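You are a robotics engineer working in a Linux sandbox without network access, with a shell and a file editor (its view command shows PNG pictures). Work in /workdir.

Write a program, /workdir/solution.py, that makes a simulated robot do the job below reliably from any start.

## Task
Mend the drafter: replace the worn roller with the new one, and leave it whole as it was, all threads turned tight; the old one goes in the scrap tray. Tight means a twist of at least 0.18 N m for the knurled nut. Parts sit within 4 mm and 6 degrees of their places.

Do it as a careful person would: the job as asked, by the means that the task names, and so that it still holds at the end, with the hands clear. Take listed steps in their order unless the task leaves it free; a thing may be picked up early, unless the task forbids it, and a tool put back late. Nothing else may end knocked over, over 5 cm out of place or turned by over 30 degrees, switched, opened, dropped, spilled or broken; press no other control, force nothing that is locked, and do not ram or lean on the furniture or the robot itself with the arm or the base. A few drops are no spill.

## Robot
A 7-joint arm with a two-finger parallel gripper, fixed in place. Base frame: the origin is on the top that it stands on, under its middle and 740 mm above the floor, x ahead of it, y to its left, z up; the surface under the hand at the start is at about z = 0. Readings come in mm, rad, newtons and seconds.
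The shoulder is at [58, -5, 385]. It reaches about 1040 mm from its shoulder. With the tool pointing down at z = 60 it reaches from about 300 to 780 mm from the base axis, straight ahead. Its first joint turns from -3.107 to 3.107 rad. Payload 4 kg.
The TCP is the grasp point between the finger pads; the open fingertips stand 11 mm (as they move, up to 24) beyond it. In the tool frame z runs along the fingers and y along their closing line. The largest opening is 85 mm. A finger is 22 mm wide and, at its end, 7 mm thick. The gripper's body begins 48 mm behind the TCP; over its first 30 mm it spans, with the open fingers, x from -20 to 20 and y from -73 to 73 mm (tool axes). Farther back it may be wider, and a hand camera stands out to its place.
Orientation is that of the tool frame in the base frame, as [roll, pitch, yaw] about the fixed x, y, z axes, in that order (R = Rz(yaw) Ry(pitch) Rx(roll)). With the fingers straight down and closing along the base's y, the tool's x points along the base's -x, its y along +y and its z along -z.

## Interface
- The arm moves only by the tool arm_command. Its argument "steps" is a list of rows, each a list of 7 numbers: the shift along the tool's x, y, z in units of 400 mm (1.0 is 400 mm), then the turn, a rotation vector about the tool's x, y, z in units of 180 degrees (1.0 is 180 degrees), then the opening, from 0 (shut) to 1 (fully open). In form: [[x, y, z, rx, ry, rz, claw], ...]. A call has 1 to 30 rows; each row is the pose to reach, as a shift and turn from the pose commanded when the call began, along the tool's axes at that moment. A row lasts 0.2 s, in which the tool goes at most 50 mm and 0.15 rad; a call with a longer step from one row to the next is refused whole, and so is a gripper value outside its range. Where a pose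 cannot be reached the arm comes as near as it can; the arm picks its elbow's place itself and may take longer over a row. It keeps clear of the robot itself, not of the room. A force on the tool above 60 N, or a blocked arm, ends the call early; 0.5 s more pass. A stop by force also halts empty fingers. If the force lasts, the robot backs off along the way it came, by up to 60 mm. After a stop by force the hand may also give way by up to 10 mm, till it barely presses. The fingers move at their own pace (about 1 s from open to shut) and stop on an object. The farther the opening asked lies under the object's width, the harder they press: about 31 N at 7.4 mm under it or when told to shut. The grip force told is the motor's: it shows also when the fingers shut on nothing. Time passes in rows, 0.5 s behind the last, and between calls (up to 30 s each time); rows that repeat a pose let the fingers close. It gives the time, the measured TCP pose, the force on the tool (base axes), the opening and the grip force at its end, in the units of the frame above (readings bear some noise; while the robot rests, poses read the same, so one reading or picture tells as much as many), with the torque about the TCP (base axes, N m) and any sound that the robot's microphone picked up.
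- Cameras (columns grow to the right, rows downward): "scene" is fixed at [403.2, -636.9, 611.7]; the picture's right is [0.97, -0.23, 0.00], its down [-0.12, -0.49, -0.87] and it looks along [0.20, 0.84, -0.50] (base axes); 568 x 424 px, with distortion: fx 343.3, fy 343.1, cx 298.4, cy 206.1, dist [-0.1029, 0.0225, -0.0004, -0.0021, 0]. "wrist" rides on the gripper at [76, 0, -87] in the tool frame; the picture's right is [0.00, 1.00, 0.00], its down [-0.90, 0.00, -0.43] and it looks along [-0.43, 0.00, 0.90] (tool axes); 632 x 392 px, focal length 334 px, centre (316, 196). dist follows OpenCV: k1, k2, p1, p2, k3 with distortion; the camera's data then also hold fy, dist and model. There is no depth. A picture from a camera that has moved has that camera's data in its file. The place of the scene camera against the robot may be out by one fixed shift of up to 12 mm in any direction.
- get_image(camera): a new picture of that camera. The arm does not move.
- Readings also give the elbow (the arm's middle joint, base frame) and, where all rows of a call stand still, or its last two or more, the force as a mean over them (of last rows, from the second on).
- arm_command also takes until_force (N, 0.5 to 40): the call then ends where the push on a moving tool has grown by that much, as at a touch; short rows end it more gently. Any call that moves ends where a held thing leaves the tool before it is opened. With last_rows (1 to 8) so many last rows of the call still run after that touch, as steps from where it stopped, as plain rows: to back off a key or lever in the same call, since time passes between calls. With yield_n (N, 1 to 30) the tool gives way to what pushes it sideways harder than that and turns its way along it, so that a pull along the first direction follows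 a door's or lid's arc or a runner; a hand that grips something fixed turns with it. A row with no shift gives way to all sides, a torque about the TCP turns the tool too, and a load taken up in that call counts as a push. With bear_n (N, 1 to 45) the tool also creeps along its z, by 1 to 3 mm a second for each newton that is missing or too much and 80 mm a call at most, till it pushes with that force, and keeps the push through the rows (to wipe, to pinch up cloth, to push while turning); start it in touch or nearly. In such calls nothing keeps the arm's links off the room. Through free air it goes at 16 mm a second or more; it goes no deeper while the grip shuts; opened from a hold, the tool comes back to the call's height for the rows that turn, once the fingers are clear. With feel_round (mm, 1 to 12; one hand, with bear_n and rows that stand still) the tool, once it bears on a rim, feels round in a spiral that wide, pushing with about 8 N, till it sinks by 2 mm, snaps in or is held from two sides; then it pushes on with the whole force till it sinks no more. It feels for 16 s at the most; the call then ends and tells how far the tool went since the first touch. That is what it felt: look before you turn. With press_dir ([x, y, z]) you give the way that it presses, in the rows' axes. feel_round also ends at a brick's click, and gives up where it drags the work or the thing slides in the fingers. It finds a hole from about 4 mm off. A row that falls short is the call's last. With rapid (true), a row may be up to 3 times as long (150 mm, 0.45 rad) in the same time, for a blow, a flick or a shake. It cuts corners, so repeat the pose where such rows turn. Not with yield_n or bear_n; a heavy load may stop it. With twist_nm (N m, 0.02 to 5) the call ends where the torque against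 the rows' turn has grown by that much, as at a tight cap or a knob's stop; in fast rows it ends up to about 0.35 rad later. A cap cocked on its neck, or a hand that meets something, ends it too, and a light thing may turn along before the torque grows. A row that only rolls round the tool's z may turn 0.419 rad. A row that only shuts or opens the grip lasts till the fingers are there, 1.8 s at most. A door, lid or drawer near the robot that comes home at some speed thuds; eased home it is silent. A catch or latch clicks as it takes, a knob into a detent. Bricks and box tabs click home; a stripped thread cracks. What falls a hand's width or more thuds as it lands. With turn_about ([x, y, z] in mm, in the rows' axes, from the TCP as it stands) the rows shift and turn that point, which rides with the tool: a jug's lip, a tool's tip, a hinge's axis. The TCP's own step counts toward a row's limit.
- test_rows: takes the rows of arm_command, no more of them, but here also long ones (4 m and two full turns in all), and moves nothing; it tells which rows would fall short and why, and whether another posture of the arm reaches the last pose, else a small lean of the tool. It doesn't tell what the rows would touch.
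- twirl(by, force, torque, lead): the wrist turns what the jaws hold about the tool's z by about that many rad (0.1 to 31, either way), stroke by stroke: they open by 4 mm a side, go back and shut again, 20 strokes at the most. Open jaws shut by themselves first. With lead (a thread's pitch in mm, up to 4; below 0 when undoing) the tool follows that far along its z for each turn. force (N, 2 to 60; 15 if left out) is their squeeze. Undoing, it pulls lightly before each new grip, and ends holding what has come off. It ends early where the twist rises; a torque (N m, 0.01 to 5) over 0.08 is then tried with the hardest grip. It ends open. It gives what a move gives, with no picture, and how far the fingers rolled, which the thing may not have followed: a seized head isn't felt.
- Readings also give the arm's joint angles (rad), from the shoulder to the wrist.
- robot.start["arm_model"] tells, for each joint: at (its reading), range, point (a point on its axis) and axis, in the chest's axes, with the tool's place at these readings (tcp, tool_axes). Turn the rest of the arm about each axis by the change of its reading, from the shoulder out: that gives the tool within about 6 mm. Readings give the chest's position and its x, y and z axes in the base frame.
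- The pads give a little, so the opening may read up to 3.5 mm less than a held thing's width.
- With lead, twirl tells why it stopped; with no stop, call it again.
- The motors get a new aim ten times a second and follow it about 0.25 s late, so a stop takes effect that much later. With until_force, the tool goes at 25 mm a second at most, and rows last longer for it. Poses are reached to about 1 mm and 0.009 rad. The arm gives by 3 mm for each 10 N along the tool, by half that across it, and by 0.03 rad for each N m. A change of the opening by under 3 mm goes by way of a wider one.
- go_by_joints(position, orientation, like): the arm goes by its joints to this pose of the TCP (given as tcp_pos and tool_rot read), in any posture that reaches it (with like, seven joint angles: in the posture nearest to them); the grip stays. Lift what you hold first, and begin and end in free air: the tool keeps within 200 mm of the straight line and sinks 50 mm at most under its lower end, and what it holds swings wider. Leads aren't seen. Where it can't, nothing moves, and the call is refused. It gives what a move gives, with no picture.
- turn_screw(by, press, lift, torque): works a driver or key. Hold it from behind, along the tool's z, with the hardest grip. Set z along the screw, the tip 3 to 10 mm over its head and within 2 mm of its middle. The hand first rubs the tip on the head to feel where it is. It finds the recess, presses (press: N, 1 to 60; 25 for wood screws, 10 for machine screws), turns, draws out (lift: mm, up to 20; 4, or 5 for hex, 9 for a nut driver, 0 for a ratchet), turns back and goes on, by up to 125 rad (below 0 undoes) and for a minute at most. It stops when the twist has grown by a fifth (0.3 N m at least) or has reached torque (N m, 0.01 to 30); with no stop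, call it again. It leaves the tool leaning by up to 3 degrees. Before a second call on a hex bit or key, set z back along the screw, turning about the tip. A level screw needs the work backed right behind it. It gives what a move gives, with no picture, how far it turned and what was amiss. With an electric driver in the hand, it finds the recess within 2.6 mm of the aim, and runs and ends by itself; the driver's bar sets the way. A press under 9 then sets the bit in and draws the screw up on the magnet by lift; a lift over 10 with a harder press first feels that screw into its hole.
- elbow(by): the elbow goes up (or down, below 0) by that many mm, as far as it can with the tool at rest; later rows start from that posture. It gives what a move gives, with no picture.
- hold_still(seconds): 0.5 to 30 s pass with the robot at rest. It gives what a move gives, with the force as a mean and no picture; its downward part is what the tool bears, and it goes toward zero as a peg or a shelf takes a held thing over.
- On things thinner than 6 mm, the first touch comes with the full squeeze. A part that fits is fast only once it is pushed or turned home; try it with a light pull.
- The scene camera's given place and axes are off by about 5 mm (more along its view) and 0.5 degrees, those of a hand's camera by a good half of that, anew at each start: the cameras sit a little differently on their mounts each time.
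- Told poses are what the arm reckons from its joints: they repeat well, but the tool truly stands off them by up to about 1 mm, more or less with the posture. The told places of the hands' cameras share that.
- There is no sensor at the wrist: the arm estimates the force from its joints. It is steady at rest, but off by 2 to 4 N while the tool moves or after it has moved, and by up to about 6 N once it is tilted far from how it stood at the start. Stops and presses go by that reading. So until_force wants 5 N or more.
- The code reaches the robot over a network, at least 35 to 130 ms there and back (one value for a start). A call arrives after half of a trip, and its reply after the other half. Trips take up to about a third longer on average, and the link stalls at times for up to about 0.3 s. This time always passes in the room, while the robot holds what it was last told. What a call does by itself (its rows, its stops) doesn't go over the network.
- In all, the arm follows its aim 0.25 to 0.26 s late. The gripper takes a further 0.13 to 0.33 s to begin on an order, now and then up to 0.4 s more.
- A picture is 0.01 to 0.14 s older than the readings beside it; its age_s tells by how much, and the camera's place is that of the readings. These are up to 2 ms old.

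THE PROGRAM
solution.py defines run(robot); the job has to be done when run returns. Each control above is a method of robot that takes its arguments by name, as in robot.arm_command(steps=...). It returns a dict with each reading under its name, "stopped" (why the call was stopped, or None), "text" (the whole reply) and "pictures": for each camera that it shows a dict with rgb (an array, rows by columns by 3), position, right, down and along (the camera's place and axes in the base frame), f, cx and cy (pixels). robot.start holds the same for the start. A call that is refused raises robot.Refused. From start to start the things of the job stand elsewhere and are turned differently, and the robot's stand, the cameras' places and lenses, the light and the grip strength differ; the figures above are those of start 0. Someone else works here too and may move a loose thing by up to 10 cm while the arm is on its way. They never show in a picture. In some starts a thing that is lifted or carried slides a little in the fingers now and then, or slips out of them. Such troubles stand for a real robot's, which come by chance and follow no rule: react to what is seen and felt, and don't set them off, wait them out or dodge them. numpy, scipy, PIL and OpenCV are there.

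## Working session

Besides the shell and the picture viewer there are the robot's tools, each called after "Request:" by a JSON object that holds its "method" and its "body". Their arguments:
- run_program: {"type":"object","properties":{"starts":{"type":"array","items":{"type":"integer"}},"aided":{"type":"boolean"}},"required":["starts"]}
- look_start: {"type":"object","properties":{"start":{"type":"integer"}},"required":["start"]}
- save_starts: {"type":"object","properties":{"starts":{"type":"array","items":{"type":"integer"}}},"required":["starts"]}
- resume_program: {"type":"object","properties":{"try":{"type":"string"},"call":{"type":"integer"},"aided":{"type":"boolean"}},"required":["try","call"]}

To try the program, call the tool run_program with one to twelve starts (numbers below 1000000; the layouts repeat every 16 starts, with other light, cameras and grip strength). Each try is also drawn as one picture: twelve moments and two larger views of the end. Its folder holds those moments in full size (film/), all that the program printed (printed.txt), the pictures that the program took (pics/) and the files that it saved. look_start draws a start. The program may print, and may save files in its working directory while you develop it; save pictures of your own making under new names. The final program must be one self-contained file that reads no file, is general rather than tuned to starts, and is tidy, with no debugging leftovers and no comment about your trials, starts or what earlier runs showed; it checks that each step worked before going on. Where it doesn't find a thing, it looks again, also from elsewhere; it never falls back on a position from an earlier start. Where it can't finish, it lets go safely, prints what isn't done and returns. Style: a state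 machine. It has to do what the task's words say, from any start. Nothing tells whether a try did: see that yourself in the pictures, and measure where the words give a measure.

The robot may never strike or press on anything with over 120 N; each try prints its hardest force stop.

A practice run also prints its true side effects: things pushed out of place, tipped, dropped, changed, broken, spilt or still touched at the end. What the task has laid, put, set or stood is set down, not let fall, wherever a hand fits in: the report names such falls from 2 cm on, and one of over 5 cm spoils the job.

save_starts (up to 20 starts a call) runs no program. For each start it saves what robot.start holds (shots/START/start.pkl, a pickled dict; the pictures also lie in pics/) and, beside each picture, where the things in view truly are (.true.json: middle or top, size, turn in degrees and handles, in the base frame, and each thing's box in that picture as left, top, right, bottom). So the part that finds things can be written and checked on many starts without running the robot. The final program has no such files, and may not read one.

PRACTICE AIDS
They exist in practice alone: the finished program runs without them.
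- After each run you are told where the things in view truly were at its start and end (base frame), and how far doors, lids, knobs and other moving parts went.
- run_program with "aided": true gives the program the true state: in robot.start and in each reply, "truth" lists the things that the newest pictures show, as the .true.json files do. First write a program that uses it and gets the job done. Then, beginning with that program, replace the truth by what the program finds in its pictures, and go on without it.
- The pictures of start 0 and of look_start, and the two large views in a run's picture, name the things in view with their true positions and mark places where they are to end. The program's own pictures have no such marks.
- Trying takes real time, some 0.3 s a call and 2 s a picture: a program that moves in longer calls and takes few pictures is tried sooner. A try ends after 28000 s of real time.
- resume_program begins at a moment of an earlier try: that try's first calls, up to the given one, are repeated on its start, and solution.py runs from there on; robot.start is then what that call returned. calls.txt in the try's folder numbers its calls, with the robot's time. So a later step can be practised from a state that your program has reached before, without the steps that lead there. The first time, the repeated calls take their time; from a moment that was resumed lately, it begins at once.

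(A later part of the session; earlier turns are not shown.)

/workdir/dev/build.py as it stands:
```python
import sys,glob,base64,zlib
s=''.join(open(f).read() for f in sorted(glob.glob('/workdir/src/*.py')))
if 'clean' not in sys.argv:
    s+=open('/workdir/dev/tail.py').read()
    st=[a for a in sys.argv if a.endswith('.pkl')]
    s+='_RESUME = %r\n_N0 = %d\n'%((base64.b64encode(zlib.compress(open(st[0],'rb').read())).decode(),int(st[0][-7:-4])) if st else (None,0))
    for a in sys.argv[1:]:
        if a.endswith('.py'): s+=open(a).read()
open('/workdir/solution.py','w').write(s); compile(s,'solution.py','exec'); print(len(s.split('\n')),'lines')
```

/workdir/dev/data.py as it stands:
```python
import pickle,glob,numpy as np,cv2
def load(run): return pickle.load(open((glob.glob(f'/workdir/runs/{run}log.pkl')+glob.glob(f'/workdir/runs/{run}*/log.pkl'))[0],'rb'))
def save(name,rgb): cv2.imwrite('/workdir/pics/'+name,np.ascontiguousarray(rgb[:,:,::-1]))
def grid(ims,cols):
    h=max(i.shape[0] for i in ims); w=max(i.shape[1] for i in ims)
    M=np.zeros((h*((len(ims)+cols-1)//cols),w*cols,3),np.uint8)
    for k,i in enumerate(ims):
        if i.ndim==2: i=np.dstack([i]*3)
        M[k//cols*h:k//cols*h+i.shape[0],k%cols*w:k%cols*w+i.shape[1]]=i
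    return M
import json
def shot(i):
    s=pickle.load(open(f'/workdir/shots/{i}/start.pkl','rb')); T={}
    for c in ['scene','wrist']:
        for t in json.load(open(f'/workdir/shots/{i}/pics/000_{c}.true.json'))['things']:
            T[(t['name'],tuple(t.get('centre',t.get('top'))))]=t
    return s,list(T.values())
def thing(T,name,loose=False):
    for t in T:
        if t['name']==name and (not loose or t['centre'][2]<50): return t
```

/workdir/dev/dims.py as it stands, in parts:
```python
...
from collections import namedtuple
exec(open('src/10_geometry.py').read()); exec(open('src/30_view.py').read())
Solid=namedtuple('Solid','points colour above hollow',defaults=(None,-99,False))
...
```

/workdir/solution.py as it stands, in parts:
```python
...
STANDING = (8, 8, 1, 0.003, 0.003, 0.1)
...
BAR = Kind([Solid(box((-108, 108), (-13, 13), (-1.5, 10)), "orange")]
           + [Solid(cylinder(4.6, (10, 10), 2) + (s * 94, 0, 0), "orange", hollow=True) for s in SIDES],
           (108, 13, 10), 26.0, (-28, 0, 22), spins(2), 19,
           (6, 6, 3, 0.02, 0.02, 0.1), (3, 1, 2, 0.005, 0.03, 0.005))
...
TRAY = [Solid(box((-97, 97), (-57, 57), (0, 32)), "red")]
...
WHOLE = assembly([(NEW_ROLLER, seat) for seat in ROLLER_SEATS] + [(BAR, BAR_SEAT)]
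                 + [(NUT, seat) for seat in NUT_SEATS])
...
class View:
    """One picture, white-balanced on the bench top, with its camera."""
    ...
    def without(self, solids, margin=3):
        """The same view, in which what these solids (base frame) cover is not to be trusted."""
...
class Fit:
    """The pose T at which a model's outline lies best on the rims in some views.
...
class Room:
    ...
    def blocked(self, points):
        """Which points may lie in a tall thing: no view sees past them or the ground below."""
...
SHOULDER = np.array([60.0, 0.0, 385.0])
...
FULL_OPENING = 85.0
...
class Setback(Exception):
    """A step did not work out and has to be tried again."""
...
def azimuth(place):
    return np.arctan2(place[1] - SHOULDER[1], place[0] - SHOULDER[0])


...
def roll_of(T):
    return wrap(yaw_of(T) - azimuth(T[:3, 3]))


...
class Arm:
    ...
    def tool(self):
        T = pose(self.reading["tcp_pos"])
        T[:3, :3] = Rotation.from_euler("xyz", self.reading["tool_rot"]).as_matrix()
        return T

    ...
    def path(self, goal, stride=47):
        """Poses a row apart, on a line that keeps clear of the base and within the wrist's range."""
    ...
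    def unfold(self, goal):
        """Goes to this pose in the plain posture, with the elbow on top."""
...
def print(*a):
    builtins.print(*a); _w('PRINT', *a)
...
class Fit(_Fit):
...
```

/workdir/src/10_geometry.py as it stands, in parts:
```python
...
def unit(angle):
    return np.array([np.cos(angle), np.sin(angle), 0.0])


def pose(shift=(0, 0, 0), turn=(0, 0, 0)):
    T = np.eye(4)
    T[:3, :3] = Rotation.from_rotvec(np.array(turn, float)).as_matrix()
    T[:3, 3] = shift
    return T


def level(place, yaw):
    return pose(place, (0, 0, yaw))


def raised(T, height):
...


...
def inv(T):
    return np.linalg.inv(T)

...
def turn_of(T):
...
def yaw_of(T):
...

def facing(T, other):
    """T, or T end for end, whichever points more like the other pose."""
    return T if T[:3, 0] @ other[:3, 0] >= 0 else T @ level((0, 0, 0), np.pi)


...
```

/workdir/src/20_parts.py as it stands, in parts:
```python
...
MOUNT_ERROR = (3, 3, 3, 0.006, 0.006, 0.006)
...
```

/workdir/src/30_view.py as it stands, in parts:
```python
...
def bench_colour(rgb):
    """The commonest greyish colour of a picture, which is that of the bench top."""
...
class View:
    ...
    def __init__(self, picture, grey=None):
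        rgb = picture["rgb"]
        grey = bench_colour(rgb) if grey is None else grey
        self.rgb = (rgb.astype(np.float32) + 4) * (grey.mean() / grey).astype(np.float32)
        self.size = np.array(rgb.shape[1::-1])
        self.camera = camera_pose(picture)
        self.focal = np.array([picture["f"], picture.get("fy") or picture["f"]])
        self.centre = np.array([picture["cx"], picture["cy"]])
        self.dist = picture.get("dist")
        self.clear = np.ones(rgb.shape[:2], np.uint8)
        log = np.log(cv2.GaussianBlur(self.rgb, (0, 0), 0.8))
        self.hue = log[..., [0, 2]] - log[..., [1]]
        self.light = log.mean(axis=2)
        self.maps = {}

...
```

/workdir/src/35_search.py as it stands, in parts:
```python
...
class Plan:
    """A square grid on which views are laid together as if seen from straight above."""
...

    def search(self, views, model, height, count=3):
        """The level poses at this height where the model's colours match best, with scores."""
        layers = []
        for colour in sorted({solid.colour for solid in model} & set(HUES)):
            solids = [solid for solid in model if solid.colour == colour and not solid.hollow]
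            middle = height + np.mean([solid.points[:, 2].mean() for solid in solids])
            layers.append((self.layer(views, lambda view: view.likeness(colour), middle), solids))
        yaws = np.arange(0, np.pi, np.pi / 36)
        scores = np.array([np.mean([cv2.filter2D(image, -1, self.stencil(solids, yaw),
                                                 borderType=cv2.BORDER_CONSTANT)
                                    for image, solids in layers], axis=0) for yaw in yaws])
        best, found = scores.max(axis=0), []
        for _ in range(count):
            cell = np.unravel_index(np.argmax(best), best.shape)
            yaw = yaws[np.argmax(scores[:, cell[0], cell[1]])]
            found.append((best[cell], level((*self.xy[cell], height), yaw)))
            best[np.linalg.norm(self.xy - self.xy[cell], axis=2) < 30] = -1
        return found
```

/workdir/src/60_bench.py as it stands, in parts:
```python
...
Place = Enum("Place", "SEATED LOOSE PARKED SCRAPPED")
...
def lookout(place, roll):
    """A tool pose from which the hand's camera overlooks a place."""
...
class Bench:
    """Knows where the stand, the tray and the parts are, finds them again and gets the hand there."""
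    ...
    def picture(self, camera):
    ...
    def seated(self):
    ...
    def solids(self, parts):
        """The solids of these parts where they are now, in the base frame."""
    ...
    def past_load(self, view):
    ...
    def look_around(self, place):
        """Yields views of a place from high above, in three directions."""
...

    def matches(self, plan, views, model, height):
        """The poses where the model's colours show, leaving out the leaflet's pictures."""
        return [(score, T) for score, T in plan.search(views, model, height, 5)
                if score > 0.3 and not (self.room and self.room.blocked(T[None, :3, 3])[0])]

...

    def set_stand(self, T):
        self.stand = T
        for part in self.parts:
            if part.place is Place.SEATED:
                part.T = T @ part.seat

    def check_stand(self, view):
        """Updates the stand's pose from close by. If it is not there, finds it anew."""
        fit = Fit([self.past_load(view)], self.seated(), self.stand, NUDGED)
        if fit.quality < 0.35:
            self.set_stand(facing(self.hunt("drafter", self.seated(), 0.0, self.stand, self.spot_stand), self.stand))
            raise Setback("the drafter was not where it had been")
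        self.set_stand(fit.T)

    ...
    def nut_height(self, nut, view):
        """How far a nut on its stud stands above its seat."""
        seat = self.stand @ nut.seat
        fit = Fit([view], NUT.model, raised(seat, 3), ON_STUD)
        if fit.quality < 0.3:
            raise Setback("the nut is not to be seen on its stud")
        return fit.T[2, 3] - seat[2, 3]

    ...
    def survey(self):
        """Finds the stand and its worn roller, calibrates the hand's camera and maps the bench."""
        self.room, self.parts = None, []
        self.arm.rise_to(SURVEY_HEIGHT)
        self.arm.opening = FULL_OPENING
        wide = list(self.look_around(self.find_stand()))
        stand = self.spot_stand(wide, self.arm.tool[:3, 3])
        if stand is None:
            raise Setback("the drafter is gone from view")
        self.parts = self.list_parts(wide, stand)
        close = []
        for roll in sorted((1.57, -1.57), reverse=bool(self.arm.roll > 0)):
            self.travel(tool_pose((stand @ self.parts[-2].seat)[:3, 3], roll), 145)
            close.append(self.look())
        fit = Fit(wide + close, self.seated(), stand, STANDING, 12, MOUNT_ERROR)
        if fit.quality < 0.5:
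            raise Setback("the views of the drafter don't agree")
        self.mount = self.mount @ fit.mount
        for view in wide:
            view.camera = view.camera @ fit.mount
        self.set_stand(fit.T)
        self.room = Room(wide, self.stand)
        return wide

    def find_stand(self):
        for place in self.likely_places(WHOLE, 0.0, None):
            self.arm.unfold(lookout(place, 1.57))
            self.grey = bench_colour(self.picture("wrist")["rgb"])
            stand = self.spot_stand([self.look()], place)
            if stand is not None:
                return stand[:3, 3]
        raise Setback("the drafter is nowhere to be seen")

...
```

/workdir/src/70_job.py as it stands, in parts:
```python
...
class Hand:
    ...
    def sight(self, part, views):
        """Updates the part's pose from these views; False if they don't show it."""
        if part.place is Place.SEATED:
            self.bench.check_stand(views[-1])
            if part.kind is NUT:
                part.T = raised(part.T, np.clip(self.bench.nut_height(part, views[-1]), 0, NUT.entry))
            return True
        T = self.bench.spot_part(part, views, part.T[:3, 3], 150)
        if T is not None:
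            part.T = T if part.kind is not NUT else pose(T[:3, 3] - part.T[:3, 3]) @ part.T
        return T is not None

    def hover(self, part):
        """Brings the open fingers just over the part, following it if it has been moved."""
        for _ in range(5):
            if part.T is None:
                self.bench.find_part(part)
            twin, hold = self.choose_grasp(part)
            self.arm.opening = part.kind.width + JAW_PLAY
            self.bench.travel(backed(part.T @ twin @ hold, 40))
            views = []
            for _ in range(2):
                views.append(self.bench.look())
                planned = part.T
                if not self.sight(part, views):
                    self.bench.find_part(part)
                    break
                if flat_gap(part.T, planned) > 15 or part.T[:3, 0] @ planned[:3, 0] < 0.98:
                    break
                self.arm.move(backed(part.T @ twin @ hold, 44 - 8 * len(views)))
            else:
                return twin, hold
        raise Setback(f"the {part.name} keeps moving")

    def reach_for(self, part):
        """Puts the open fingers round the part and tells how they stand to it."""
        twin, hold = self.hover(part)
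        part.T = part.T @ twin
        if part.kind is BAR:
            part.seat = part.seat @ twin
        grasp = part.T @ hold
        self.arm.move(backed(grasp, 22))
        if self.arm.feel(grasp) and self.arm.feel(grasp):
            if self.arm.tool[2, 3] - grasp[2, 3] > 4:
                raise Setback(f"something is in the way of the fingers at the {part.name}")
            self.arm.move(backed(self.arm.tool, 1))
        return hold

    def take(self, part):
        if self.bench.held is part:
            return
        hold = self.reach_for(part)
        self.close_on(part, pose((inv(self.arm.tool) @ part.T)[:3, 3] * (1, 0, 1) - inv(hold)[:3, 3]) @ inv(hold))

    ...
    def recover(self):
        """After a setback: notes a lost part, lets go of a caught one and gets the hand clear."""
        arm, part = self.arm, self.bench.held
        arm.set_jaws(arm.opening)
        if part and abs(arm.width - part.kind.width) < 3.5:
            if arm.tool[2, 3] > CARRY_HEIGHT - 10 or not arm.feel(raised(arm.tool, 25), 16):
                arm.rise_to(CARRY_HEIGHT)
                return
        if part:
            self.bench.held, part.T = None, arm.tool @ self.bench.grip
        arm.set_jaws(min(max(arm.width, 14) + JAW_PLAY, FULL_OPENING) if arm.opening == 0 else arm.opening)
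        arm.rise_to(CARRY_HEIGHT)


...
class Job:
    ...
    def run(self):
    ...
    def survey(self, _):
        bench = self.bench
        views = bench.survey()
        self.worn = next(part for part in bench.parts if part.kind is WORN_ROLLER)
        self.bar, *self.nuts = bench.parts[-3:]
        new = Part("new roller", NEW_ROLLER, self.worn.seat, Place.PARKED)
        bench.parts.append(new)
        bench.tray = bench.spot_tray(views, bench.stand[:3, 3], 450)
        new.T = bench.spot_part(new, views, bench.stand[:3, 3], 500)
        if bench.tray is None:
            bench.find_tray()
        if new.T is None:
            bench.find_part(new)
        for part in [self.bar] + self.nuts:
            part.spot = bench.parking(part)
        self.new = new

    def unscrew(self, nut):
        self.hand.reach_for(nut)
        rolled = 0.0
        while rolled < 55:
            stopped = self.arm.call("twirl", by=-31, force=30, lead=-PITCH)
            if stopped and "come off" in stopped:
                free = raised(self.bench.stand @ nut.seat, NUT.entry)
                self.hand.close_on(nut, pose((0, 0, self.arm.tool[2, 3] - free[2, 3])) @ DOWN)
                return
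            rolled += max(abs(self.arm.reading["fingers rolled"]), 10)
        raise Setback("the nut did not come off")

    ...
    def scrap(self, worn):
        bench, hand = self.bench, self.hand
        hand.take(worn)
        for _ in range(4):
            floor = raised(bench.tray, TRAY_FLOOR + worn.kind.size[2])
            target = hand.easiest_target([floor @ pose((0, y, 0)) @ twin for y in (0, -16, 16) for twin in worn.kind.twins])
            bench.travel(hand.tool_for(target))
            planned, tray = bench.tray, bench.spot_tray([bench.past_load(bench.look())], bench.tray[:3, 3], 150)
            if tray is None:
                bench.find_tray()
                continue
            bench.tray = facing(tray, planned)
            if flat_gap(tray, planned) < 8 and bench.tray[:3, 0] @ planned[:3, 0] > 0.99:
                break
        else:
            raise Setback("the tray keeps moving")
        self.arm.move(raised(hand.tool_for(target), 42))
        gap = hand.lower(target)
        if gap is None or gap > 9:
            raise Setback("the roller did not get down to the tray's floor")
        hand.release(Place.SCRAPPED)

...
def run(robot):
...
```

```bash
cd /workdir && python3 - <<'E'
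import re
def sub(f,pairs):
    s=open(f).read()
    for a,b in pairs:
        assert a in s,(f,a)
        s=s.replace(a,b)
    open(f,'w').write(s)
s=open('src/10_geometry.py').read(); a=s.index('def facing'); b=s.index('def box'); open('src/10_geometry.py','w').write(s[:a]+s[b:])
sub('src/35_search.py',[('''    def search(self, views, model, height, count=3):
        """The level poses at this height where the model's colours match best, with scores."""''',
'''    def search(self, views, model, height, heading, count=5):
        """The level poses, within a quarter turn of a heading, where the model's colours match best."""'''),
("yaws = np.arange(0, np.pi, np.pi / 36)","yaws = heading + np.arange(-18, 18) * np.pi / 36")])
s=open('src/60_bench.py').read(); a=s.index('    def matches'); b=s.index('    def set_stand')
s=s[:a]+'''    def matches(self, plan, views, model, height, heading):
        """Scores and poses where the model's colours show, leaving out the leaflet's pictures."""
        return [(score, T) for score, T in plan.search(views, model, height, heading)
                if score > 0.3 and not (self.room and self.room.blocked(T[None, :3, 3])[0])]

    def spot(self, views, model, height, spread, near, half):
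        """The pose of the model's best match around the pose `near`; None if there is no good one."""
        best, found = 0.6, None
        for score, guess in self.matches(Plan(near[:3, 3], half), views, model, height, yaw_of(near)):
            fit = Fit(views, model, guess, spread)
            if score + 0.5 * fit.quality > best:
                best, found = score + 0.5 * fit.quality, fit.T if fit.quality > 0.2 else guess
        return found

    def spot_stand(self, views, near, half=400):
        return self.spot(views, self.seated() if self.parts else WHOLE, 0.0, STANDING, near, half)

    def spot_tray(self, views, near, half=450):
        bars = self.solids([part for part in self.parts if part.kind is BAR])
        return self.spot([view.without(bars) for view in views], TRAY, 0.0, STANDING, near, half)

    def spot_part(self, part, views, near, half=450):
        kind = part.kind
        others = self.solids([other for other in self.parts if other is not part and other.kind is kind])
        return self.spot([view.without(others) for view in views], kind.model, kind.size[2] + 3, kind.lying, near, half)

    def likely_places(self, model, height, last):
        """Yields where to look for a thing: where it was, where the fixed camera shows it, all round."""
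        heading = 0.0
        if last is not None:
            heading = yaw_of(last)
            yield last
        for _, T in self.matches(Plan(SHOULDER, 860, 4.0), [View(self.picture("scene"))], model, height, heading)[:2]:
            yield T
        middle = azimuth((self.arm.tool if self.stand is None else self.stand)[:3, 3])
        for turn in (0.0, 0.7, -0.7):
            yield level(SHOULDER + 520 * unit(middle + turn), heading)

    def hunt(self, name, model, height, last, spot):
        """Looks from one place after another till spot(views, near) finds the thing."""
        for near in self.likely_places(model, height, last):
            for view in self.look_around(near[:3, 3]):
                T = spot([self.past_load(view)], near)
                if T is not None:
                    return T
        raise Setback(f"the {name} is nowhere to be seen")

    def find_part(self, part):
        self.arm.opening = FULL_OPENING
        part.T = self.hunt(part.name, part.kind.model, part.kind.size[2], part.T,
                           lambda views, near: self.spot_part(part, views, near))

    def find_tray(self):
        self.tray = self.hunt("tray", TRAY, 0.0, self.tray, self.spot_tray)

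'''+s[b:]
open('src/60_bench.py','w').write(s)
sub('src/60_bench.py',[('self.set_stand(facing(self.hunt("drafter", self.seated(), 0.0, self.stand, self.spot_stand), self.stand))','self.set_stand(self.hunt("drafter", self.seated(), 0.0, self.stand, self.spot_stand))'),
("self.spot_stand(wide, self.arm.tool[:3, 3])","self.spot_stand(wide, self.arm.tool)"),
('''        for place in self.likely_places(WHOLE, 0.0, None):
            self.arm.unfold(lookout(place, 1.57))''','''        for near in self.likely_places(WHOLE, 0.0, None):
            self.arm.unfold(lookout(near[:3, 3], 1.57))'''),
("self.spot_stand([self.look()], place)","self.spot_stand([self.look()], near)"),
('''            raise Setback("the nut is not to be seen on its stud")''','''            nut.place = Place.LOOSE
            raise Setback("the nut is not to be seen on its stud")''')])
sub('src/70_job.py',[("views, part.T[:3, 3], 150)","views, part.T, 150)"),
('''        part.T = part.T @ twin
        if part.kind is BAR:
            part.seat = part.seat @ twin
        grasp = part.T @ hold
''','''        grasp = part.T @ twin @ hold
'''),
("        return hold\n","        return twin, hold\n"),
('''        hold = self.reach_for(part)
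''','''        twin, hold = self.reach_for(part)
        if part.kind is BAR:  # it is to go back the same way round
            part.T, part.seat = part.T @ twin, part.seat @ twin
'''),
("            self.bench.held, part.T = None, arm.tool @ self.bench.grip\n","""            last = arm.tool @ self.bench.grip
            self.bench.held, part.T = None, level((*last[:2, 3], part.kind.size[2]), yaw_of(last))
"""),
("bench.spot_tray(views, bench.stand[:3, 3], 450)","bench.spot_tray(views, bench.stand)"),
("bench.spot_part(new, views, bench.stand[:3, 3], 500)","bench.spot_part(new, views, bench.stand)"),
("bench.tray[:3, 3], 150)","bench.tray, 150)"),
("bench.tray = facing(tray, planned)","bench.tray = tray"),
("                free = raised(","                nut.place = Place.LOOSE\n                free = raised(")])
E
python3 dev/build.py
cat > dev/dry.py <<'E'
# offline smoke test: kinematic robot, replays nearest logged picture for the survey
import sys,os; sys.path.insert(0,'/workdir/dev')
from data import *
L=load('013_start0/'); s,_=shot(0)
os.makedirs('/tmp/dry',exist_ok=True); os.chdir('/tmp/dry'); open('dbg.txt','w')
exec(open('/workdir/solution.py').read())
class R:
    class Refused(Exception): pass
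    def __init__(r): r.start=s; r.st=dict(s); r.k=0
    def T(r):
        T=pose(r.st['tcp_pos']); T[:3,:3]=Rotation.from_euler('xyz',r.st['tool_rot']).as_matrix(); return T
    def set(r,T,w=None):
        q=list(r.st['joint angles']); q[6]=roll_of(T)
        r.st=dict(r.st,tcp_pos=T[:3,3].round(1).tolist(),tool_rot=Rotation.from_matrix(T[:3,:3]).as_euler('xyz').tolist(),grip_width=r.st['grip_width'] if w is None else w); r.st['joint angles']=q; return r.st
    def arm_command(r,steps,**k):
        x=np.array(steps[-1]); assert len(steps)<=30
        P=[np.eye(4)]+[pose(np.array(x[:3])*400,np.array(x[3:6])*np.pi) for x in steps]
        for a,b in zip(P,P[1:]): d=inv(a)@b; assert np.linalg.norm(d[:3,3])<50 and np.linalg.norm(turn_of(d))<.15
        return r.set(r.T()@P[-1],x[6]*85)
    def go_by_joints(r,position,orientation,like):
        T=pose(position); T[:3,:3]=Rotation.from_euler('xyz',orientation).as_matrix(); return r.set(T)
    def get_image(r,camera):
        if camera=='scene': return dict(pictures=s['pictures'])
        e=L[[0,0,0,1,2,9,8,8,8][r.k]]; r.k+=1; r.st=dict(e['state'],text='')
        return dict(pictures=dict(wrist=e['pic']))
    def twirl(r,**k): raise KeyError('twirl reached')
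import time; t=time.time()
_look=Bench.look
def look(self):
    p=self.picture('wrist'); self.arm.reading=rob.st; self.picture=lambda c:p; v=_look(self); del self.picture; return v
Bench.look=look
rob=R(); run(rob); builtins.print(time.time()-t); builtins.print(open('dbg.txt').read())
E
python3 dev/dry.py 2>&1 | cut -c1-220 | tail -70
```

```text
1326 lines
4 pic wrist 
5 pic wrist 
    matches ['0.69@537,161']
    fit 1 v ['dark', 'gold', 'orange', 'teal'] q0.74 (535.9 163.3 2.3 | -0.1 -0.1 48.2) d (1.1 2.3 2.3 | -0.1 -0.1 -1.8) 
6 arm_c t4 n2  [479.2, 143.8, 390.0] roll 1.57 tilt 0.000 F [-0.1, 0.2, 0.1] M -0.06 w 85.0 0.1   
7 pic wrist 
8 arm_c t4 n12  [479.2, 143.8, 390.0] roll 0.00 tilt 0.000 F [-0.1, 0.2, 0.1] M -0.06 w 85.0 0.1   
9 pic wrist 
10 arm_c t7 n12  [479.2, 143.8, 390.0] roll -1.57 tilt 0.000 F [-0.5, -0.1, 0.0] M -0.07 w 85.0 0.1   
11 pic wrist 
    matches ['0.64@535,157']
    fit 3 v ['dark', 'gold', 'orange', 'teal'] q0.19 (535.7 155.9 -5.1 | -0.0 -0.1 -131.2) d (0.6 1.4 -5.1 | -0.0 -0.1 0.1) 
12 arm_c t10 n7  [473.1, 86.7, 145.0] roll -1.57 tilt 0.000 F [0.3, 0.5, 0.2] M 0.04 w 85.0 0.1   
13 pic wrist 
14 arm_c t34 n2  [596.2, 229.1, 145.0] roll -1.57 tilt 0.004 F [0.0, -1.0, 0.2] M -0.05 w 85.0 0.1   
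15 arm_c t34 n20  [479.0, 93.4, 145.0] roll 1.42 tilt 0.000 F [0.0, -1.0, 0.2] M -0.05 w 85.0 0.1   
16 arm_c t34 n2  [473.1, 86.6, 145.0] roll 1.57 tilt 0.000 F [0.0, -1.0, 0.2] M -0.05 w 85.0 0.1   
17 pic wrist 
    fit 5 v ['brown', 'dark', 'gold', 'orange', 'teal'] q0.74 (534.2 157.4 0.5 | 0.1 0.1 -131.9) d (0.5 -0.7 0.5 | 0.1 0.1 -0.6) (-2.8 1.1 5.4 | -0.3 -0.1 0.1)
    matches ['0.82@774,127', '0.54@777,157', '0.53@768,97', '0.52@744,133', '0.50@738,91']
    fit 3 v ['red'] q0.56 (768.7 131.3 0.2 | 0.0 0.0 -97.5) d (-3.1 -5.9 0.2 | 0.0 0.0 -0.7) 
    fit 3 v ['red'] q0.37 (772.6 158.0 0.5 | 0.0 0.0 -97.9) d (0.0 -4.7 0.5 | 0.0 0.0 -1.1) 
    fit 3 v ['red'] q0.38 (764.8 99.9 0.4 | 0.0 0.0 -98.2) d (-2.1 -3.7 0.4 | 0.0 0.0 -1.3) 
    fit 3 v ['red'] q0.18 (739.9 135.0 -0.3 | -0.0 -0.0 -97.2) d (-0.6 -4.6 -0.3 | -0.0 -0.0 4.6) 
    fit 3 v ['red'] q0.25 (725.5 89.9 -0.2 | 0.0 -0.0 172.6) d (12.5 3.1 -0.2 | 0.0 -0.0 -0.6) 
    matches ['0.76@150,229', '0.48@180,187', '0.48@105,196', '0.46@138,154', '0.41@120,223']
    fit 3 v ['teal'] q0.91 (148.8 228.9 13.3 | -0.0 0.3 -103.2) d (0.9 -1.3 -3.6 | -0.0 0.3 -1.4) 
    fit 3 v ['teal'] q0.17 (184.1 184.9 16.6 | 0.0 0.3 174.0) d (-4.2 2.1 -0.3 | 0.0 0.3 0.9) 
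    fit 3 v ['teal'] q0.21 (101.5 194.0 18.3 | 0.0 1.3 177.1) d (3.4 2.9 1.4 | 0.0 1.3 4.0) 
    fit 3 v ['teal'] q0.33 (135.3 153.4 15.5 | 0.0 -2.0 -98.1) d (1.4 -2.8 -1.4 | 0.0 -2.0 -1.2) 
    fit 3 v ['teal'] q0.19 (116.5 226.7 20.1 | 0.0 -2.4 -53.6) d (-4.9 -0.9 3.2 | 0.0 -2.4 -1.7) 
    parking weighting arm (564.2 -28.6 10.0 | 0.0 0.0 10.0)
    parking near nut (396.2 19.4 8.0 | 0.0 0.0 0.0)
    parking far nut (444.2 271.4 8.0 | 0.0 0.0 0.0)
===== UNSCREW near nut call 17
18 arm_c t28 n2  [596.2, 229.4, 160.0] roll 1.57 tilt 0.004 F [-0.6, -0.4, 0.8] M -0.04 w 43.400000000000006 0.1   
19 arm_c t28 n6  [471.2, 87.6, 160.0] roll 1.15 tilt 0.002 F [-0.6, -0.4, 0.8] M -0.04 w 43.400000000000006 0.1   
20 pic wrist 
    fit 1 v ['brown', 'dark', 'gold', 'orange', 'teal'] q0.74 (534.4 157.3 0.4 | 0.1 0.1 -131.8) d (-0.0 0.2 -0.1 | 0.0 0.0 0.1) 
    fit 1 v ['gold'] q0.00 (471.6 87.3 101.3 | 0.1 0.1 -131.8) d (0.0 -0.0 0.0 | 0.0 0.0 -0.0) 
PRINT Setback (unscrew the near nut): the nut is not to be seen on its stud
21 arm_c t28 n3  [596.2, 229.4, 140.3] roll 1.57 tilt 0.004 F [-0.6, -0.4, 0.8] M -0.04 w 43.400000000000006 0.1   
22 arm_c t28 n3  [596.2, 229.4, 140.3] roll 1.57 tilt 0.004 F [-0.6, -0.4, 0.8] M -0.04 w 43.400000000000006 0.1   
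23 arm_c t28 n2  [596.2, 229.4, 160.0] roll 1.57 tilt 0.004 F [-0.6, -0.4, 0.8] M -0.04 w 43.400000000000006 0.1   
===== PARK near nut call 23
24 arm_c t28 n6  [471.4, 87.3, 160.0] roll 1.16 tilt 0.002 F [-0.6, -0.4, 0.8] M -0.04 w 43.400000000000006 0.1   
25 pic wrist 
    matches []
26 arm_c t28 n6  [596.2, 229.4, 330.0] roll 1.57 tilt 0.004 F [-0.6, -0.4, 0.8] M -0.04 w 85.0 0.1   
27 arm_c t28 n7  [412.9, 74.9, 390.0] roll 1.57 tilt 0.000 F [-0.6, -0.4, 0.8] M -0.04 w 85.0 0.1   
Traceback (most recent call last):
  File "<string>", line 1320, in run
  File "<string>", line 1075, in run
  File "<string>", line 1130, in park
  File "<string>", line 946, in take
  File "<string>", line 934, in reach_for
  File "<string>", line 923, in hover
  File "<string>", line 763, in find_part
  File "<string>", line 755, in hunt
  File "<string>", line 710, in look_around
  File "/workdir/dev/dry.py", line 30, in look
    p=self.picture('wrist'); self.arm.reading=rob.st; self.picture=lambda c:p; v=_look(self); del self.picture; return v
  File "<string>", line 649, in picture
  File "<string>", line 1260, in f
  File "/workdir/dev/dry.py", line 24, in get_image
    e=L[[0,0,0,1,2,9,8,8,8][r.k]]; r.k+=1; r.st=dict(e['state'],text='')
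        ~~~~~~~~~~~~~~~~~~~^^^^^
IndexError: list index out of range
```

```bash
cd /workdir && cat > dev/ed.py <<'E'
def sub(f,*pairs):
    f='/workdir/src/'+f if not f.startswith('/') else f
    s=open(f).read()
    for a,b in zip(pairs[::2],pairs[1::2]):
        assert s.count(a)>=1,(f,a)
        s=s.replace(a,b)
    open(f,'w').write(s)
def between(f,a,b,new):
    f='/workdir/src/'+f; s=open(f).read(); i=s.index(a); j=s.index(b,i) if b else len(s); open(f,'w').write(s[:i]+new+s[j:])
E
python3 - <<'E'
import sys; sys.path.insert(0,'dev')
from ed import *
sub('30_view.py',"        grey = bench_colour(rgb) if grey is None else grey\n","        self.grey = grey = bench_colour(rgb) if grey is None else grey\n")
sub('60_bench.py','''        wide = list(self.look_around(self.find_stand()))
        stand = self.spot_stand(wide, self.arm.tool)
        if stand is None:
            raise Setback("the drafter is gone from view")
''','''        stand = self.find_stand()
        wide = list(self.look_around(stand[:3, 3]))
        stand = Fit(wide, WHOLE, stand, STANDING, 12, MOUNT_ERROR).T
''','''            self.grey = bench_colour(self.picture("wrist")["rgb"])
            stand = self.spot_stand([self.look()], near)
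            if stand is not None:
                return stand[:3, 3]
''','''            view = self.look()
            stand = self.spot_stand([view], near)
            if stand is not None:
                self.grey = view.grey
                return level((*stand[:2, 3], 0), yaw_of(stand))
''')
E
python3 dev/build.py && sed -i 's/\[0,0,0,1,2,9,8,8,8\]/[0,0,1,2,9,8,8,8]/' dev/dry.py && python3 dev/dry.py 2>&1 | grep -c parking
```

```text
1326 lines
3
```

Request:
{"method": "run_program", "body": {"starts": [0,5,13,28], "aided": true}}

```text
start 0: the program ran to its end; ended at 4077 s after 202 calls; force stops 0; side effects: none; picture: runs/014_start0/film.png
truly, at the start (base frame, mm): drafter stand middle [533.0, 159.0, 49.0], turned 48.0 degrees; roller middle [499.0, 122.0, 62.0], turned 48.0 degrees; roller middle [149.0, 231.0, 14.0], turned -13.0 degrees; roller middle [566.0, 196.0, 62.0], turned 48.0 degrees; weighting arm middle [533.0, 159.0, 80.0], turned 48.0 degrees; knurled nut middle [470.0, 89.0, 98.0], turned 48.0 degrees; knurled nut middle [596.0, 229.0, 98.0], turned 48.0 degrees; worn roller middle [533.0, 159.0, 62.0], turned 48.0 degrees; draft scrap top [766.0, 129.0, 4.0], turned -8.0 degrees; spare roller board middle [282.0, 145.0, 17.0], turned 9.0 degrees; drafter leaflet middle [527.0, 444.0, 133.0], turned -2.0 degrees
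truly, at the end (base frame, mm): drafter stand middle [533.0, 159.0, 49.0], turned 48.0 degrees; roller middle [499.0, 122.0, 62.0], turned 48.0 degrees; roller middle [149.0, 231.0, 14.0], turned -13.0 degrees; roller middle [566.0, 196.0, 62.0], turned 48.0 degrees; weighting arm middle [533.0, 159.0, 80.0], turned 48.0 degrees; knurled nut middle [360.0, -29.0, 8.0], turned 29.0 degrees; knurled nut middle [596.0, 229.0, 104.0], turned -172.0 degrees; worn roller middle [533.0, 159.0, 62.0], turned 48.0 degrees; draft scrap top [766.0, 129.0, 4.0], turned -8.0 degrees; drafter leaflet middle [527.0, 444.0, 133.0], turned -2.0 degrees; scrap tray middle [766.0, 129.0, 16.0], turned -8.0 degrees
Setback (set aside the near nut): the bench is not clear there
Setback (unscrew the far nut): the nut did not come off
Setback (unscrew the far nut): the nut did not come off
Setback (unscrew the far nut): the nut did not come off
Setback (unscrew the far nut): the nut did not come off
Setback (unscrew the far nut): the nut did not come off
Setback (unscrew the far nut): the nut did not come off
Setback (unscrew the far nut): the nut did not come off
Setback (unscrew the far nut): the nut did not come off
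Setback (unscrew the far nut): the nut did not come off
Setback (unscrew the far nut): the nut did not come off
Not done: could not unscrew the far nut, nor do the steps after it.

start 5: the program ran to its end; ended at 5129 s after 290 calls; force stops 0; side effects: none; picture: runs/014_start5/film.png
truly, at the start (base frame, mm): drafter stand middle [120.0, 553.0, 49.0], turned 60.0 degrees; roller middle [96.0, 509.0, 62.0], turned 60.0 degrees; roller middle [51.0, 309.0, 23.0], turned -117.0 degrees; roller middle [145.0, 596.0, 62.0], turned 60.0 degrees; weighting arm middle [120.0, 553.0, 80.0], turned 60.0 degrees; knurled nut middle [74.0, 471.0, 98.0], turned 60.0 degrees; knurled nut middle [167.0, 634.0, 98.0], turned 60.0 degrees; worn roller middle [120.0, 553.0, 62.0], turned 60.0 degrees; draft scrap top [68.0, 831.0, 4.0], turned 111.0 degrees; drafter leaflet middle [-245.0, 534.0, 133.0], turned 91.0 degrees; spare roller board middle [19.0, 328.0, 17.0], turned 103.0 degrees
truly, at the end (base frame, mm): drafter stand middle [120.0, 553.0, 49.0], turned 61.0 degrees; roller middle [96.0, 509.0, 62.0], turned 61.0 degrees; roller middle [51.0, 309.0, 23.0], turned -117.0 degrees; roller middle [145.0, 596.0, 62.0], turned 61.0 degrees; weighting arm middle [120.0, 553.0, 80.0], turned 61.0 degrees; knurled nut middle [-28.0, 439.0, 8.0], turned -151.0 degrees; knurled nut middle [166.0, 635.0, 104.0], turned 169.0 degrees; worn roller middle [120.0, 553.0, 62.0], turned 61.0 degrees; draft scrap top [68.0, 831.0, 4.0], turned 111.0 degrees; scrap tray middle [68.0, 831.0, 16.0], turned 111.0 degrees
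Setback (unscrew the near nut): the nut did not come off
Setback (unscrew the near nut): the nut did not come off
Setback (unscrew the near nut): the nut did not come off
Setback (unscrew the near nut): the nut did not come off
Setback (unscrew the near nut): the nut did not come off
Setback (unscrew the near nut): the nut did not come off
Setback (unscrew the far nut): the nut did not come off
Setback (unscrew the far nut): the nut did not come off
Setback (unscrew the far nut): the nut did not come off
Setback (unscrew the far nut): the nut did not come off
Setback (unscrew the far nut): the nut did not come off
Setback (unscrew the far nut): the nut did not come off
Setback (unscrew the far nut): the nut did not come off
Setback (unscrew the far nut): the nut did not come off
Setback (unscrew the far nut): the nut did not come off
Setback (unscrew the far nut): the nut did not come off
Not done: could not unscrew the far nut, nor do the steps after it.

start 13: the program ran to its end; ended at 996 s after 168 calls; force stops 0; side effects: draft nut is still touched; picture: runs/014_start13/film.png
truly, at the start (base frame, mm): drafter stand middle [590.0, -14.0, 49.0], turned -20.0 degrees; roller middle [543.0, 3.0, 62.0], turned -20.0 degrees; roller middle [359.0, -46.0, 20.0], turned 27.0 degrees; roller middle [637.0, -31.0, 62.0], turned -20.0 degrees; weighting arm middle [590.0, -14.0, 80.0], turned -20.0 degrees; knurled nut middle [502.0, 18.0, 98.0], turned -20.0 degrees; knurled nut middle [679.0, -45.0, 98.0], turned -20.0 degrees; worn roller middle [590.0, -14.0, 62.0], turned -20.0 degrees; draft scrap top [846.0, 28.0, 4.0], turned 0.0 degrees
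truly, at the end (base frame, mm): drafter stand middle [591.0, -14.0, 49.0], turned -19.0 degrees; roller middle [544.0, 3.0, 62.0], turned -19.0 degrees; roller middle [359.0, -46.0, 20.0], turned 27.0 degrees; roller middle [638.0, -30.0, 62.0], turned -19.0 degrees; weighting arm middle [591.0, -14.0, 80.0], turned -19.0 degrees; knurled nut middle [416.0, 57.0, 8.0], turned 102.0 degrees; knurled nut middle [396.0, 131.0, 313.0], turned -104.0 degrees; worn roller middle [591.0, -14.0, 62.0], turned -19.0 degrees; draft scrap top [846.0, 28.0, 4.0], turned 0.0 degrees; drafter leaflet middle [562.0, 306.0, 133.0], turned 7.0 degrees; spare roller board middle [298.0, 34.0, 17.0], turned 5.0 degrees
Setback (unscrew the near nut): the nut did not come off
Setback (unscrew the far nut): the nut did not come off
Setback (set aside the far nut): the bench is not clear there
Setback (set aside the far nut): the bench is not clear there
Setback (set aside the far nut): the bench is not clear there
Setback (set aside the far nut): the bench is not clear there
Setback (set aside the far nut): the bench is not clear there
Setback (set aside the far nut): the bench is not clear there
Setback (set aside the far nut): the bench is not clear there
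Setback (set aside the far nut): the bench is not clear there
Setback (set aside the far nut): the bench is not clear there
Setback (set aside the far nut): the bench is not clear there
Setback: the bench is not clear there
Setback: the bench is not clear there
Setback: the bench is not clear there
Not done: could not set aside the far nut, nor do the steps after it.

start 28: the program ran to its end; ended at 903 s after 213 calls; force stops 0; side effects: draft nut is still touched; picture: runs/014_start28/film.png
truly, at the start (base frame, mm): drafter stand middle [550.0, 111.0, 49.0], turned -4.0 degrees; roller middle [500.0, 114.0, 62.0], turned -4.0 degrees; roller middle [310.0, 49.0, 23.0], turned 99.0 degrees; roller middle [599.0, 107.0, 62.0], turned -4.0 degrees; weighting arm middle [550.0, 111.0, 80.0], turned -4.0 degrees; knurled nut middle [456.0, 117.0, 98.0], turned -4.0 degrees; knurled nut middle [643.0, 104.0, 98.0], turned -4.0 degrees; worn roller middle [550.0, 111.0, 62.0], turned -4.0 degrees; draft scrap top [822.0, 124.0, 4.0], turned -2.0 degrees; spare roller board middle [307.0, 133.0, 17.0], turned -16.0 degrees
truly, at the end (base frame, mm): drafter stand middle [550.0, 111.0, 49.0], turned -4.0 degrees; roller middle [500.0, 114.0, 62.0], turned -4.0 degrees; roller middle [310.0, 49.0, 23.0], turned 99.0 degrees; roller middle [600.0, 107.0, 62.0], turned -4.0 degrees; weighting arm middle [550.0, 111.0, 80.0], turned -4.0 degrees; knurled nut middle [655.0, -59.0, 8.0], turned -150.0 degrees; knurled nut middle [561.0, -84.0, 312.0], turned 136.0 degrees; worn roller middle [550.0, 111.0, 62.0], turned -4.0 degrees; draft scrap top [822.0, 124.0, 4.0], turned -2.0 degrees
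Setback (set aside the near nut): the bench is not clear there
Setback (set aside the near nut): the bench is not clear there
Setback (set aside the near nut): the bench is not clear there
Setback (set aside the near nut): the bench is not clear there
Setback (set aside the near nut): the near nut is not between the fingers
Setback (unscrew the far nut): the nut did not come off
Setback (set aside the far nut): the bench is not clear there
Setback (set aside the far nut): the bench is not clear there
Setback (set aside the far nut): the bench is not clear there
Setback (set aside the far nut): the bench is not clear there
Setback (set aside the far nut): the bench is not clear there
Setback (set aside the far nut): the bench is not clear there
Setback (set aside the far nut): the bench is not clear there
Setback (set aside the far nut): the bench is not clear there
Setback (set aside the far nut): the bench is not clear there
Setback (set aside the far nut): the bench is not clear there
Setback: the bench is not clear there
Setback: the bench is not clear there
Setback: the bench is not clear there
Not done: could not set aside the far nut, nor do the steps after it.
```

```bash
cd /workdir; sed -n '/===== UNSCREW near/,$p' runs/014_start0/dbg.txt | cut -c1-200 | head -90
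```

```text
===== UNSCREW near nut call 15
16 arm_c t25 n2  [470.8, 87.8, 159.7] roll 1.57 tilt 0.002 F [0.5, 0.0, 0.2] M -0.08 w 44.0 0.1   
17 arm_c t27 n4  [471.3, 87.9, 159.8] roll 1.15 tilt 0.007 F [0.5, 0.6, 1.0] M -0.09 w 44.0 0.1   
18 pic wrist 
    fit 1 v ['brown', 'dark', 'gold', 'orange', 'teal'] q0.76 (534.4 157.1 0.9 | -0.2 0.0 47.7) d (-0.0 -0.3 -0.0 | -0.0 0.0 -0.0) 
    fit 1 v ['gold'] q0.92 (471.0 87.7 98.9 | -0.2 0.0 47.7) d (0.0 -0.0 -3.0 | 0.0 0.0 0.0) 
    nut height -0.0
19 arm_c t28 n2  [470.3, 87.9, 154.6] roll 1.14 tilt 0.002 F [0.2, 0.2, 0.5] M -0.18 w 44.0 0.1   
20 pic wrist 
    fit 1 v ['brown', 'dark', 'gold', 'orange', 'teal'] q0.77 (534.2 157.3 0.7 | -0.2 0.0 47.8) d (-0.0 0.4 -0.2 | -0.0 0.0 0.0) 
    fit 1 v ['gold'] q0.95 (470.8 88.0 98.7 | -0.2 0.0 47.8) d (0.0 0.0 -3.0 | -0.0 0.0 0.0) 
    nut height -0.0
21 arm_c t29 n2  [470.7, 88.1, 145.8] roll 1.15 tilt 0.009 F [-0.3, 0.3, 1.1] M -0.17 w 44.0 0.2   
22 arm_c t30 n2  [470.7, 88.4, 140.3] roll 1.14 tilt 0.007 F [-0.2, -0.5, 1.2] M 0.09 w 44.0 0.0   
23 arm_c t33 n10 uf [470.6, 88.0, 118.1] roll 1.15 tilt 0.002 F [-0.3, -0.6, 0.4] M -0.02 w 44.0 0.1   
24 twirl t111 n0  [470.3, 89.2, 121.4] roll -2.53 tilt 0.010 F [-0.8, -0.4, 0.6] M -0.06 w 45.1 0.1 -15.184  
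25 twirl t183 n0  [470.6, 89.0, 124.2] roll -2.52 tilt 0.024 F [-0.1, -0.9, 1.1] M -0.13 w 45.1 0.0 -12.566  
26 twirl t220 n0  [470.4, 87.8, 130.7] roll -2.52 tilt 0.025 F [-0.4, 0.3, -0.6] M -0.05 w 30.0 31.0 -6.283 it has come off its thread and is still held 
27 arm_c t221 n3  [470.3, 87.8, 130.5] roll -2.52 tilt 0.025 F [-0.3, 0.3, -0.4] M -0.03 w 30.0 30.5   
28 arm_c t223 n6 uf [470.3, 87.9, 140.5] roll -2.52 tilt 0.025 F [-0.7, 0.5, -1.0] M -0.08 w 30.0 31.3   
29 arm_c t224 n2  [469.7, 87.9, 160.2] roll -2.52 tilt 0.025 F [-0.6, -0.8, -0.8] M -0.16 w 30.0 30.7   
===== PARK near nut call 29
30 arm_c t228 n18  [395.8, 30.9, 160.0] roll 1.48 tilt 0.003 F [-0.5, -0.7, -0.8] M -0.13 w 30.0 30.6   
31 pic wrist true in hand knurled nut [ 0.1  0.2 20. ] tilt 1
    fit 1 v ['gold'] q0.37 (396.9 23.3 135.0 | 0.1 0.1 -90.0) d (7.7 1.1 0.0 | 0.0 -0.0 -0.0) 
    grip (0.0 0.0 25.0 | 0.0 -0.0 0.0)
32 arm_c t230 n4  [396.8, 31.2, 55.0] roll 1.48 tilt 0.003 F [-0.4, -0.4, 0.0] M -0.06 w 30.0 30.9   
33 arm_c t233 n13 uf [397.1, 31.6, 28.2] roll 1.48 tilt 0.006 F [0.3, -1.8, 5.0] M -0.19 w 30.0 30.2   
    lower gap None off (-0.2 1.0 -4.8 | 0.2 -0.3 0.0)
PRINT Setback (set aside the near nut): the bench is not clear there
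34 arm_c t234 n3  [397.1, 31.6, 28.2] roll 1.48 tilt 0.006 F [0.2, -1.8, 5.0] M -0.2 w 30.0 30.7   
35 arm_c t237 n12 uf [396.5, 31.6, 51.0] roll 1.48 tilt 0.007 F [-1.1, -0.4, -0.7] M -0.09 w 30.0 30.7   
36 arm_c t239 n4  [396.8, 30.7, 160.2] roll 1.48 tilt 0.007 F [-0.8, 0.0, -0.9] M -0.03 w 30.0 30.5   
===== PARK near nut call 36
    parking near nut (360.2 -28.7 8.0 | 0.0 0.0 0.0)
37 arm_c t240 n5  [360.3, -28.6, 159.4] roll 1.14 tilt 0.004 F [-0.4, -0.8, -0.3] M 0.0 w 30.0 31.3   
38 pic wrist true in hand knurled nut [-0.6 -0.  20.4] tilt 1
    fit 1 v ['gold'] q0.26 (362.1 -27.4 134.4 | -0.1 0.2 -119.9) d (-1.8 1.0 -0.0 | -0.0 -0.0 0.0) 
    grip (0.0 0.0 25.0 | 0.0 -0.0 0.0)
39 arm_c t242 n4  [359.1, -29.0, 56.0] roll 1.14 tilt 0.008 F [-0.2, -0.3, -0.1] M -0.18 w 30.0 31.1   
40 arm_c t246 n14 uf [360.7, -28.6, 28.4] roll 1.15 tilt 0.004 F [0.0, -1.1, 0.8] M -0.12 w 30.0 30.8  stopped in row 14: the force on the tool changed by as much as was asked; the commanded pose now 
    lower gap -4.5673995115430195 off (-0.2 0.3 -4.6 | -0.0 -0.2 0.2)
41 arm_c t247 n3  [360.7, -28.6, 28.4] roll 1.15 tilt 0.004 F [0.1, -1.1, 0.6] M -0.13 w 44.0 0.0   
42 arm_c t248 n2  [360.4, -28.4, 58.6] roll 1.15 tilt 0.004 F [0.3, 0.7, 0.8] M -0.06 w 44.0 0.0   
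43 arm_c t250 n4  [360.2, -28.6, 159.8] roll 1.15 tilt 0.004 F [-0.8, -0.4, 0.2] M -0.03 w 44.0 0.1   
===== UNSCREW far nut call 43
44 arm_c t252 n9  [597.5, 227.3, 160.2] roll 0.96 tilt 0.004 F [0.1, -0.7, 0.2] M -0.16 w 44.0 0.0   
45 pic wrist 
    fit 1 v ['brown', 'dark', 'gold', 'orange', 'teal'] q0.78 (533.8 157.6 0.9 | -0.2 0.0 47.8) d (-0.0 0.4 0.2 | 0.0 0.0 0.1) 
    fit 1 v ['gold'] q0.86 (596.8 227.5 98.8 | -0.2 0.0 47.8) d (0.0 0.0 -3.1 | -0.0 0.0 0.0) 
    nut height -0.1
46 arm_c t254 n2  [596.8, 227.7, 154.2] roll 0.95 tilt 0.004 F [-0.8, -0.1, 0.0] M -0.02 w 44.0 0.1   
47 pic wrist 
    fit 1 v ['brown', 'dark', 'gold', 'orange', 'teal'] q0.74 (533.6 157.5 1.1 | -0.2 0.0 47.8) d (-0.2 0.1 0.2 | 0.0 0.0 0.0) 
    fit 1 v ['gold'] q0.86 (596.6 227.4 99.0 | -0.2 0.0 47.8) d (0.0 0.0 -3.1 | -0.0 0.0 0.0) 
    nut height -0.1
48 arm_c t255 n2  [595.9, 227.1, 147.3] roll 0.96 tilt 0.004 F [-1.0, -0.1, 0.2] M -0.1 w 44.0 0.1   
49 arm_c t256 n2  [596.8, 227.8, 140.4] roll 0.95 tilt 0.005 F [-0.5, -0.6, 0.3] M 0.01 w 44.0 0.2   
50 arm_c t259 n10 uf [596.7, 227.7, 118.3] roll 0.96 tilt 0.005 F [-0.4, -0.9, 0.6] M -0.09 w 44.0 0.0   
51 twirl t337 n0  [596.2, 228.6, 121.5] roll -2.89 tilt 0.003 F [-0.4, -0.2, 0.5] M -0.05 w 45.1 0.0 -15.01  
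52 twirl t411 n0  [596.3, 229.1, 124.1] roll -2.89 tilt 0.009 F [-0.4, 0.1, 0.1] M -0.13 w 45.1 0.0 -12.566  
53 twirl t476 n0  [596.3, 229.6, 124.8] roll 0.85 tilt 0.011 F [-0.3, -1.0, 0.6] M 0.0 w 44.8 0.0 -7.924  
54 twirl t523 n0  [596.8, 229.9, 125.6] roll 0.72 tilt 0.012 F [-0.5, -0.3, 1.5] M -0.04 w 45.1 0.0 -2.67 it turns too hard, or the strokes slip, at about 0.52 N m 
55 twirl t593 n0  [595.6, 228.7, 127.1] roll 0.78 tilt 0.020 F [-0.4, -0.3, 1.4] M -0.07 w 45.1 0.0 -7.418  
PRINT Setback (unscrew the far nut): the nut did not come off
56 arm_c t595 n3  [595.6, 228.7, 127.1] roll 0.78 tilt 0.020 F [-0.4, -0.4, 1.3] M 0.03 w 43.1 0.1   
57 arm_c t596 n3  [595.6, 228.7, 127.1] roll 0.78 tilt 0.020 F [-0.3, -0.5, 1.3] M 0.01 w 43.1 0.0   
58 arm_c t598 n2  [595.7, 229.0, 160.9] roll 0.78 tilt 0.020 F [-1.2, -0.6, 0.5] M -0.02 w 43.1 0.0   
===== UNSCREW far nut call 58
59 arm_c t599 n3  [596.5, 227.3, 159.5] roll 0.96 tilt 0.005 F [-0.5, -0.5, 0.8] M -0.04 w 43.1 0.0   
60 pic wrist 
    fit 1 v ['brown', 'dark', 'gold', 'orange', 'teal'] q0.50 (533.7 157.3 1.0 | -0.2 0.0 47.9) d (-0.1 -0.3 -0.1 | 0.0 -0.0 0.1) 
    fit 1 v ['gold'] q0.89 (596.7 227.2 105.0 | -0.2 0.0 47.9) d (0.0 -0.0 3.1 | -0.0 0.0 -0.0) 
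    nut height 6.1
61 arm_c t600 n2  [596.6, 227.3, 160.5] roll 0.96 tilt 0.009 F [-0.7, -0.4, 1.5] M -0.12 w 43.1 0.1   
62 pic wrist 
    fit 1 v ['brown', 'dark', 'gold', 'orange', 'teal'] q0.50 (533.7 157.4 1.0 | -0.2 0.0 47.8) d (0.1 0.1 -0.1 | 0.0 -0.0 -0.0) 
    fit 1 v ['gold'] q0.83 (596.6 227.3 104.9 | -0.2 0.0 47.8) d (0.0 -0.0 3.0 | -0.0 0.0 0.0) 
    nut height 6.0
63 arm_c t601 n2  [596.5, 227.5, 152.2] roll 0.95 tilt 0.005 F [0.3, 0.1, 1.8] M -0.17 w 43.1 0.1   
64 arm_c t602 n2  [596.5, 227.5, 146.5] roll 0.96 tilt 0.007 F [0.0, -0.2, 0.9] M 0.03 w 43.1 0.1   
65 arm_c t605 n10 uf [596.3, 227.5, 123.8] roll 0.96 tilt 0.004 F [-0.5, -0.4, 0.7] M -0.15 w 43.1 0.1   
66 twirl t654 n0  [596.0, 228.5, 125.1] roll 1.27 tilt 0.008 F [-0.5, -1.3, 1.5] M -0.03 w 44.0 0.1 -4.032 it turns too hard, or the strokes slip, at about 0.50 N m 
67 twirl t704 n0  [596.1, 228.6, 125.4] roll 0.21 tilt 0.006 F [-1.8, -1.1, 0.2] M 0.03 w 45.1 0.0 -2.775 it turns too hard, or the strokes slip, at about 0.50 N m 
68 twirl t754 n0  [596.0, 228.6, 126.9] roll 0.21 tilt 0.009 F [-1.1, -1.3, 0.8] M -0.05 w 45.1 0.1 -3.822 it turns too hard, or the strokes slip, at about 0.51 N m 
69 twirl t804 n0  [596.0, 229.1, 127.7] roll 0.21 tilt 0.013 F [-1.6, -0.3, 0.6] M 0.14 w 45.1 0.0 -3.822 it turns too hard, or the strokes slip, at about 0.51 N m 
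70 twirl t854 n0  [596.8, 229.4, 129.2] roll 0.21 tilt 0.018 F [-1.4, -0.8, -0.1] M -0.05 w 45.1 0.0 -3.822 it turns too hard, or the strokes slip, at about 0.52 N m 
71 twirl t928 n0  [595.4, 228.4, 130.5] roll 0.30 tilt 0.021 F [-1.2, -0.2, -0.4] M -0.06 w 44.8 0.1 -8.5  
PRINT Setback (unscrew the far nut): the nut did not come off
72 arm_c t930 n3  [595.4, 228.4, 130.5] roll 0.30 tilt 0.021 F [-1.2, 0.0, -0.4] M -0.09 w 43.7 0.1   
```

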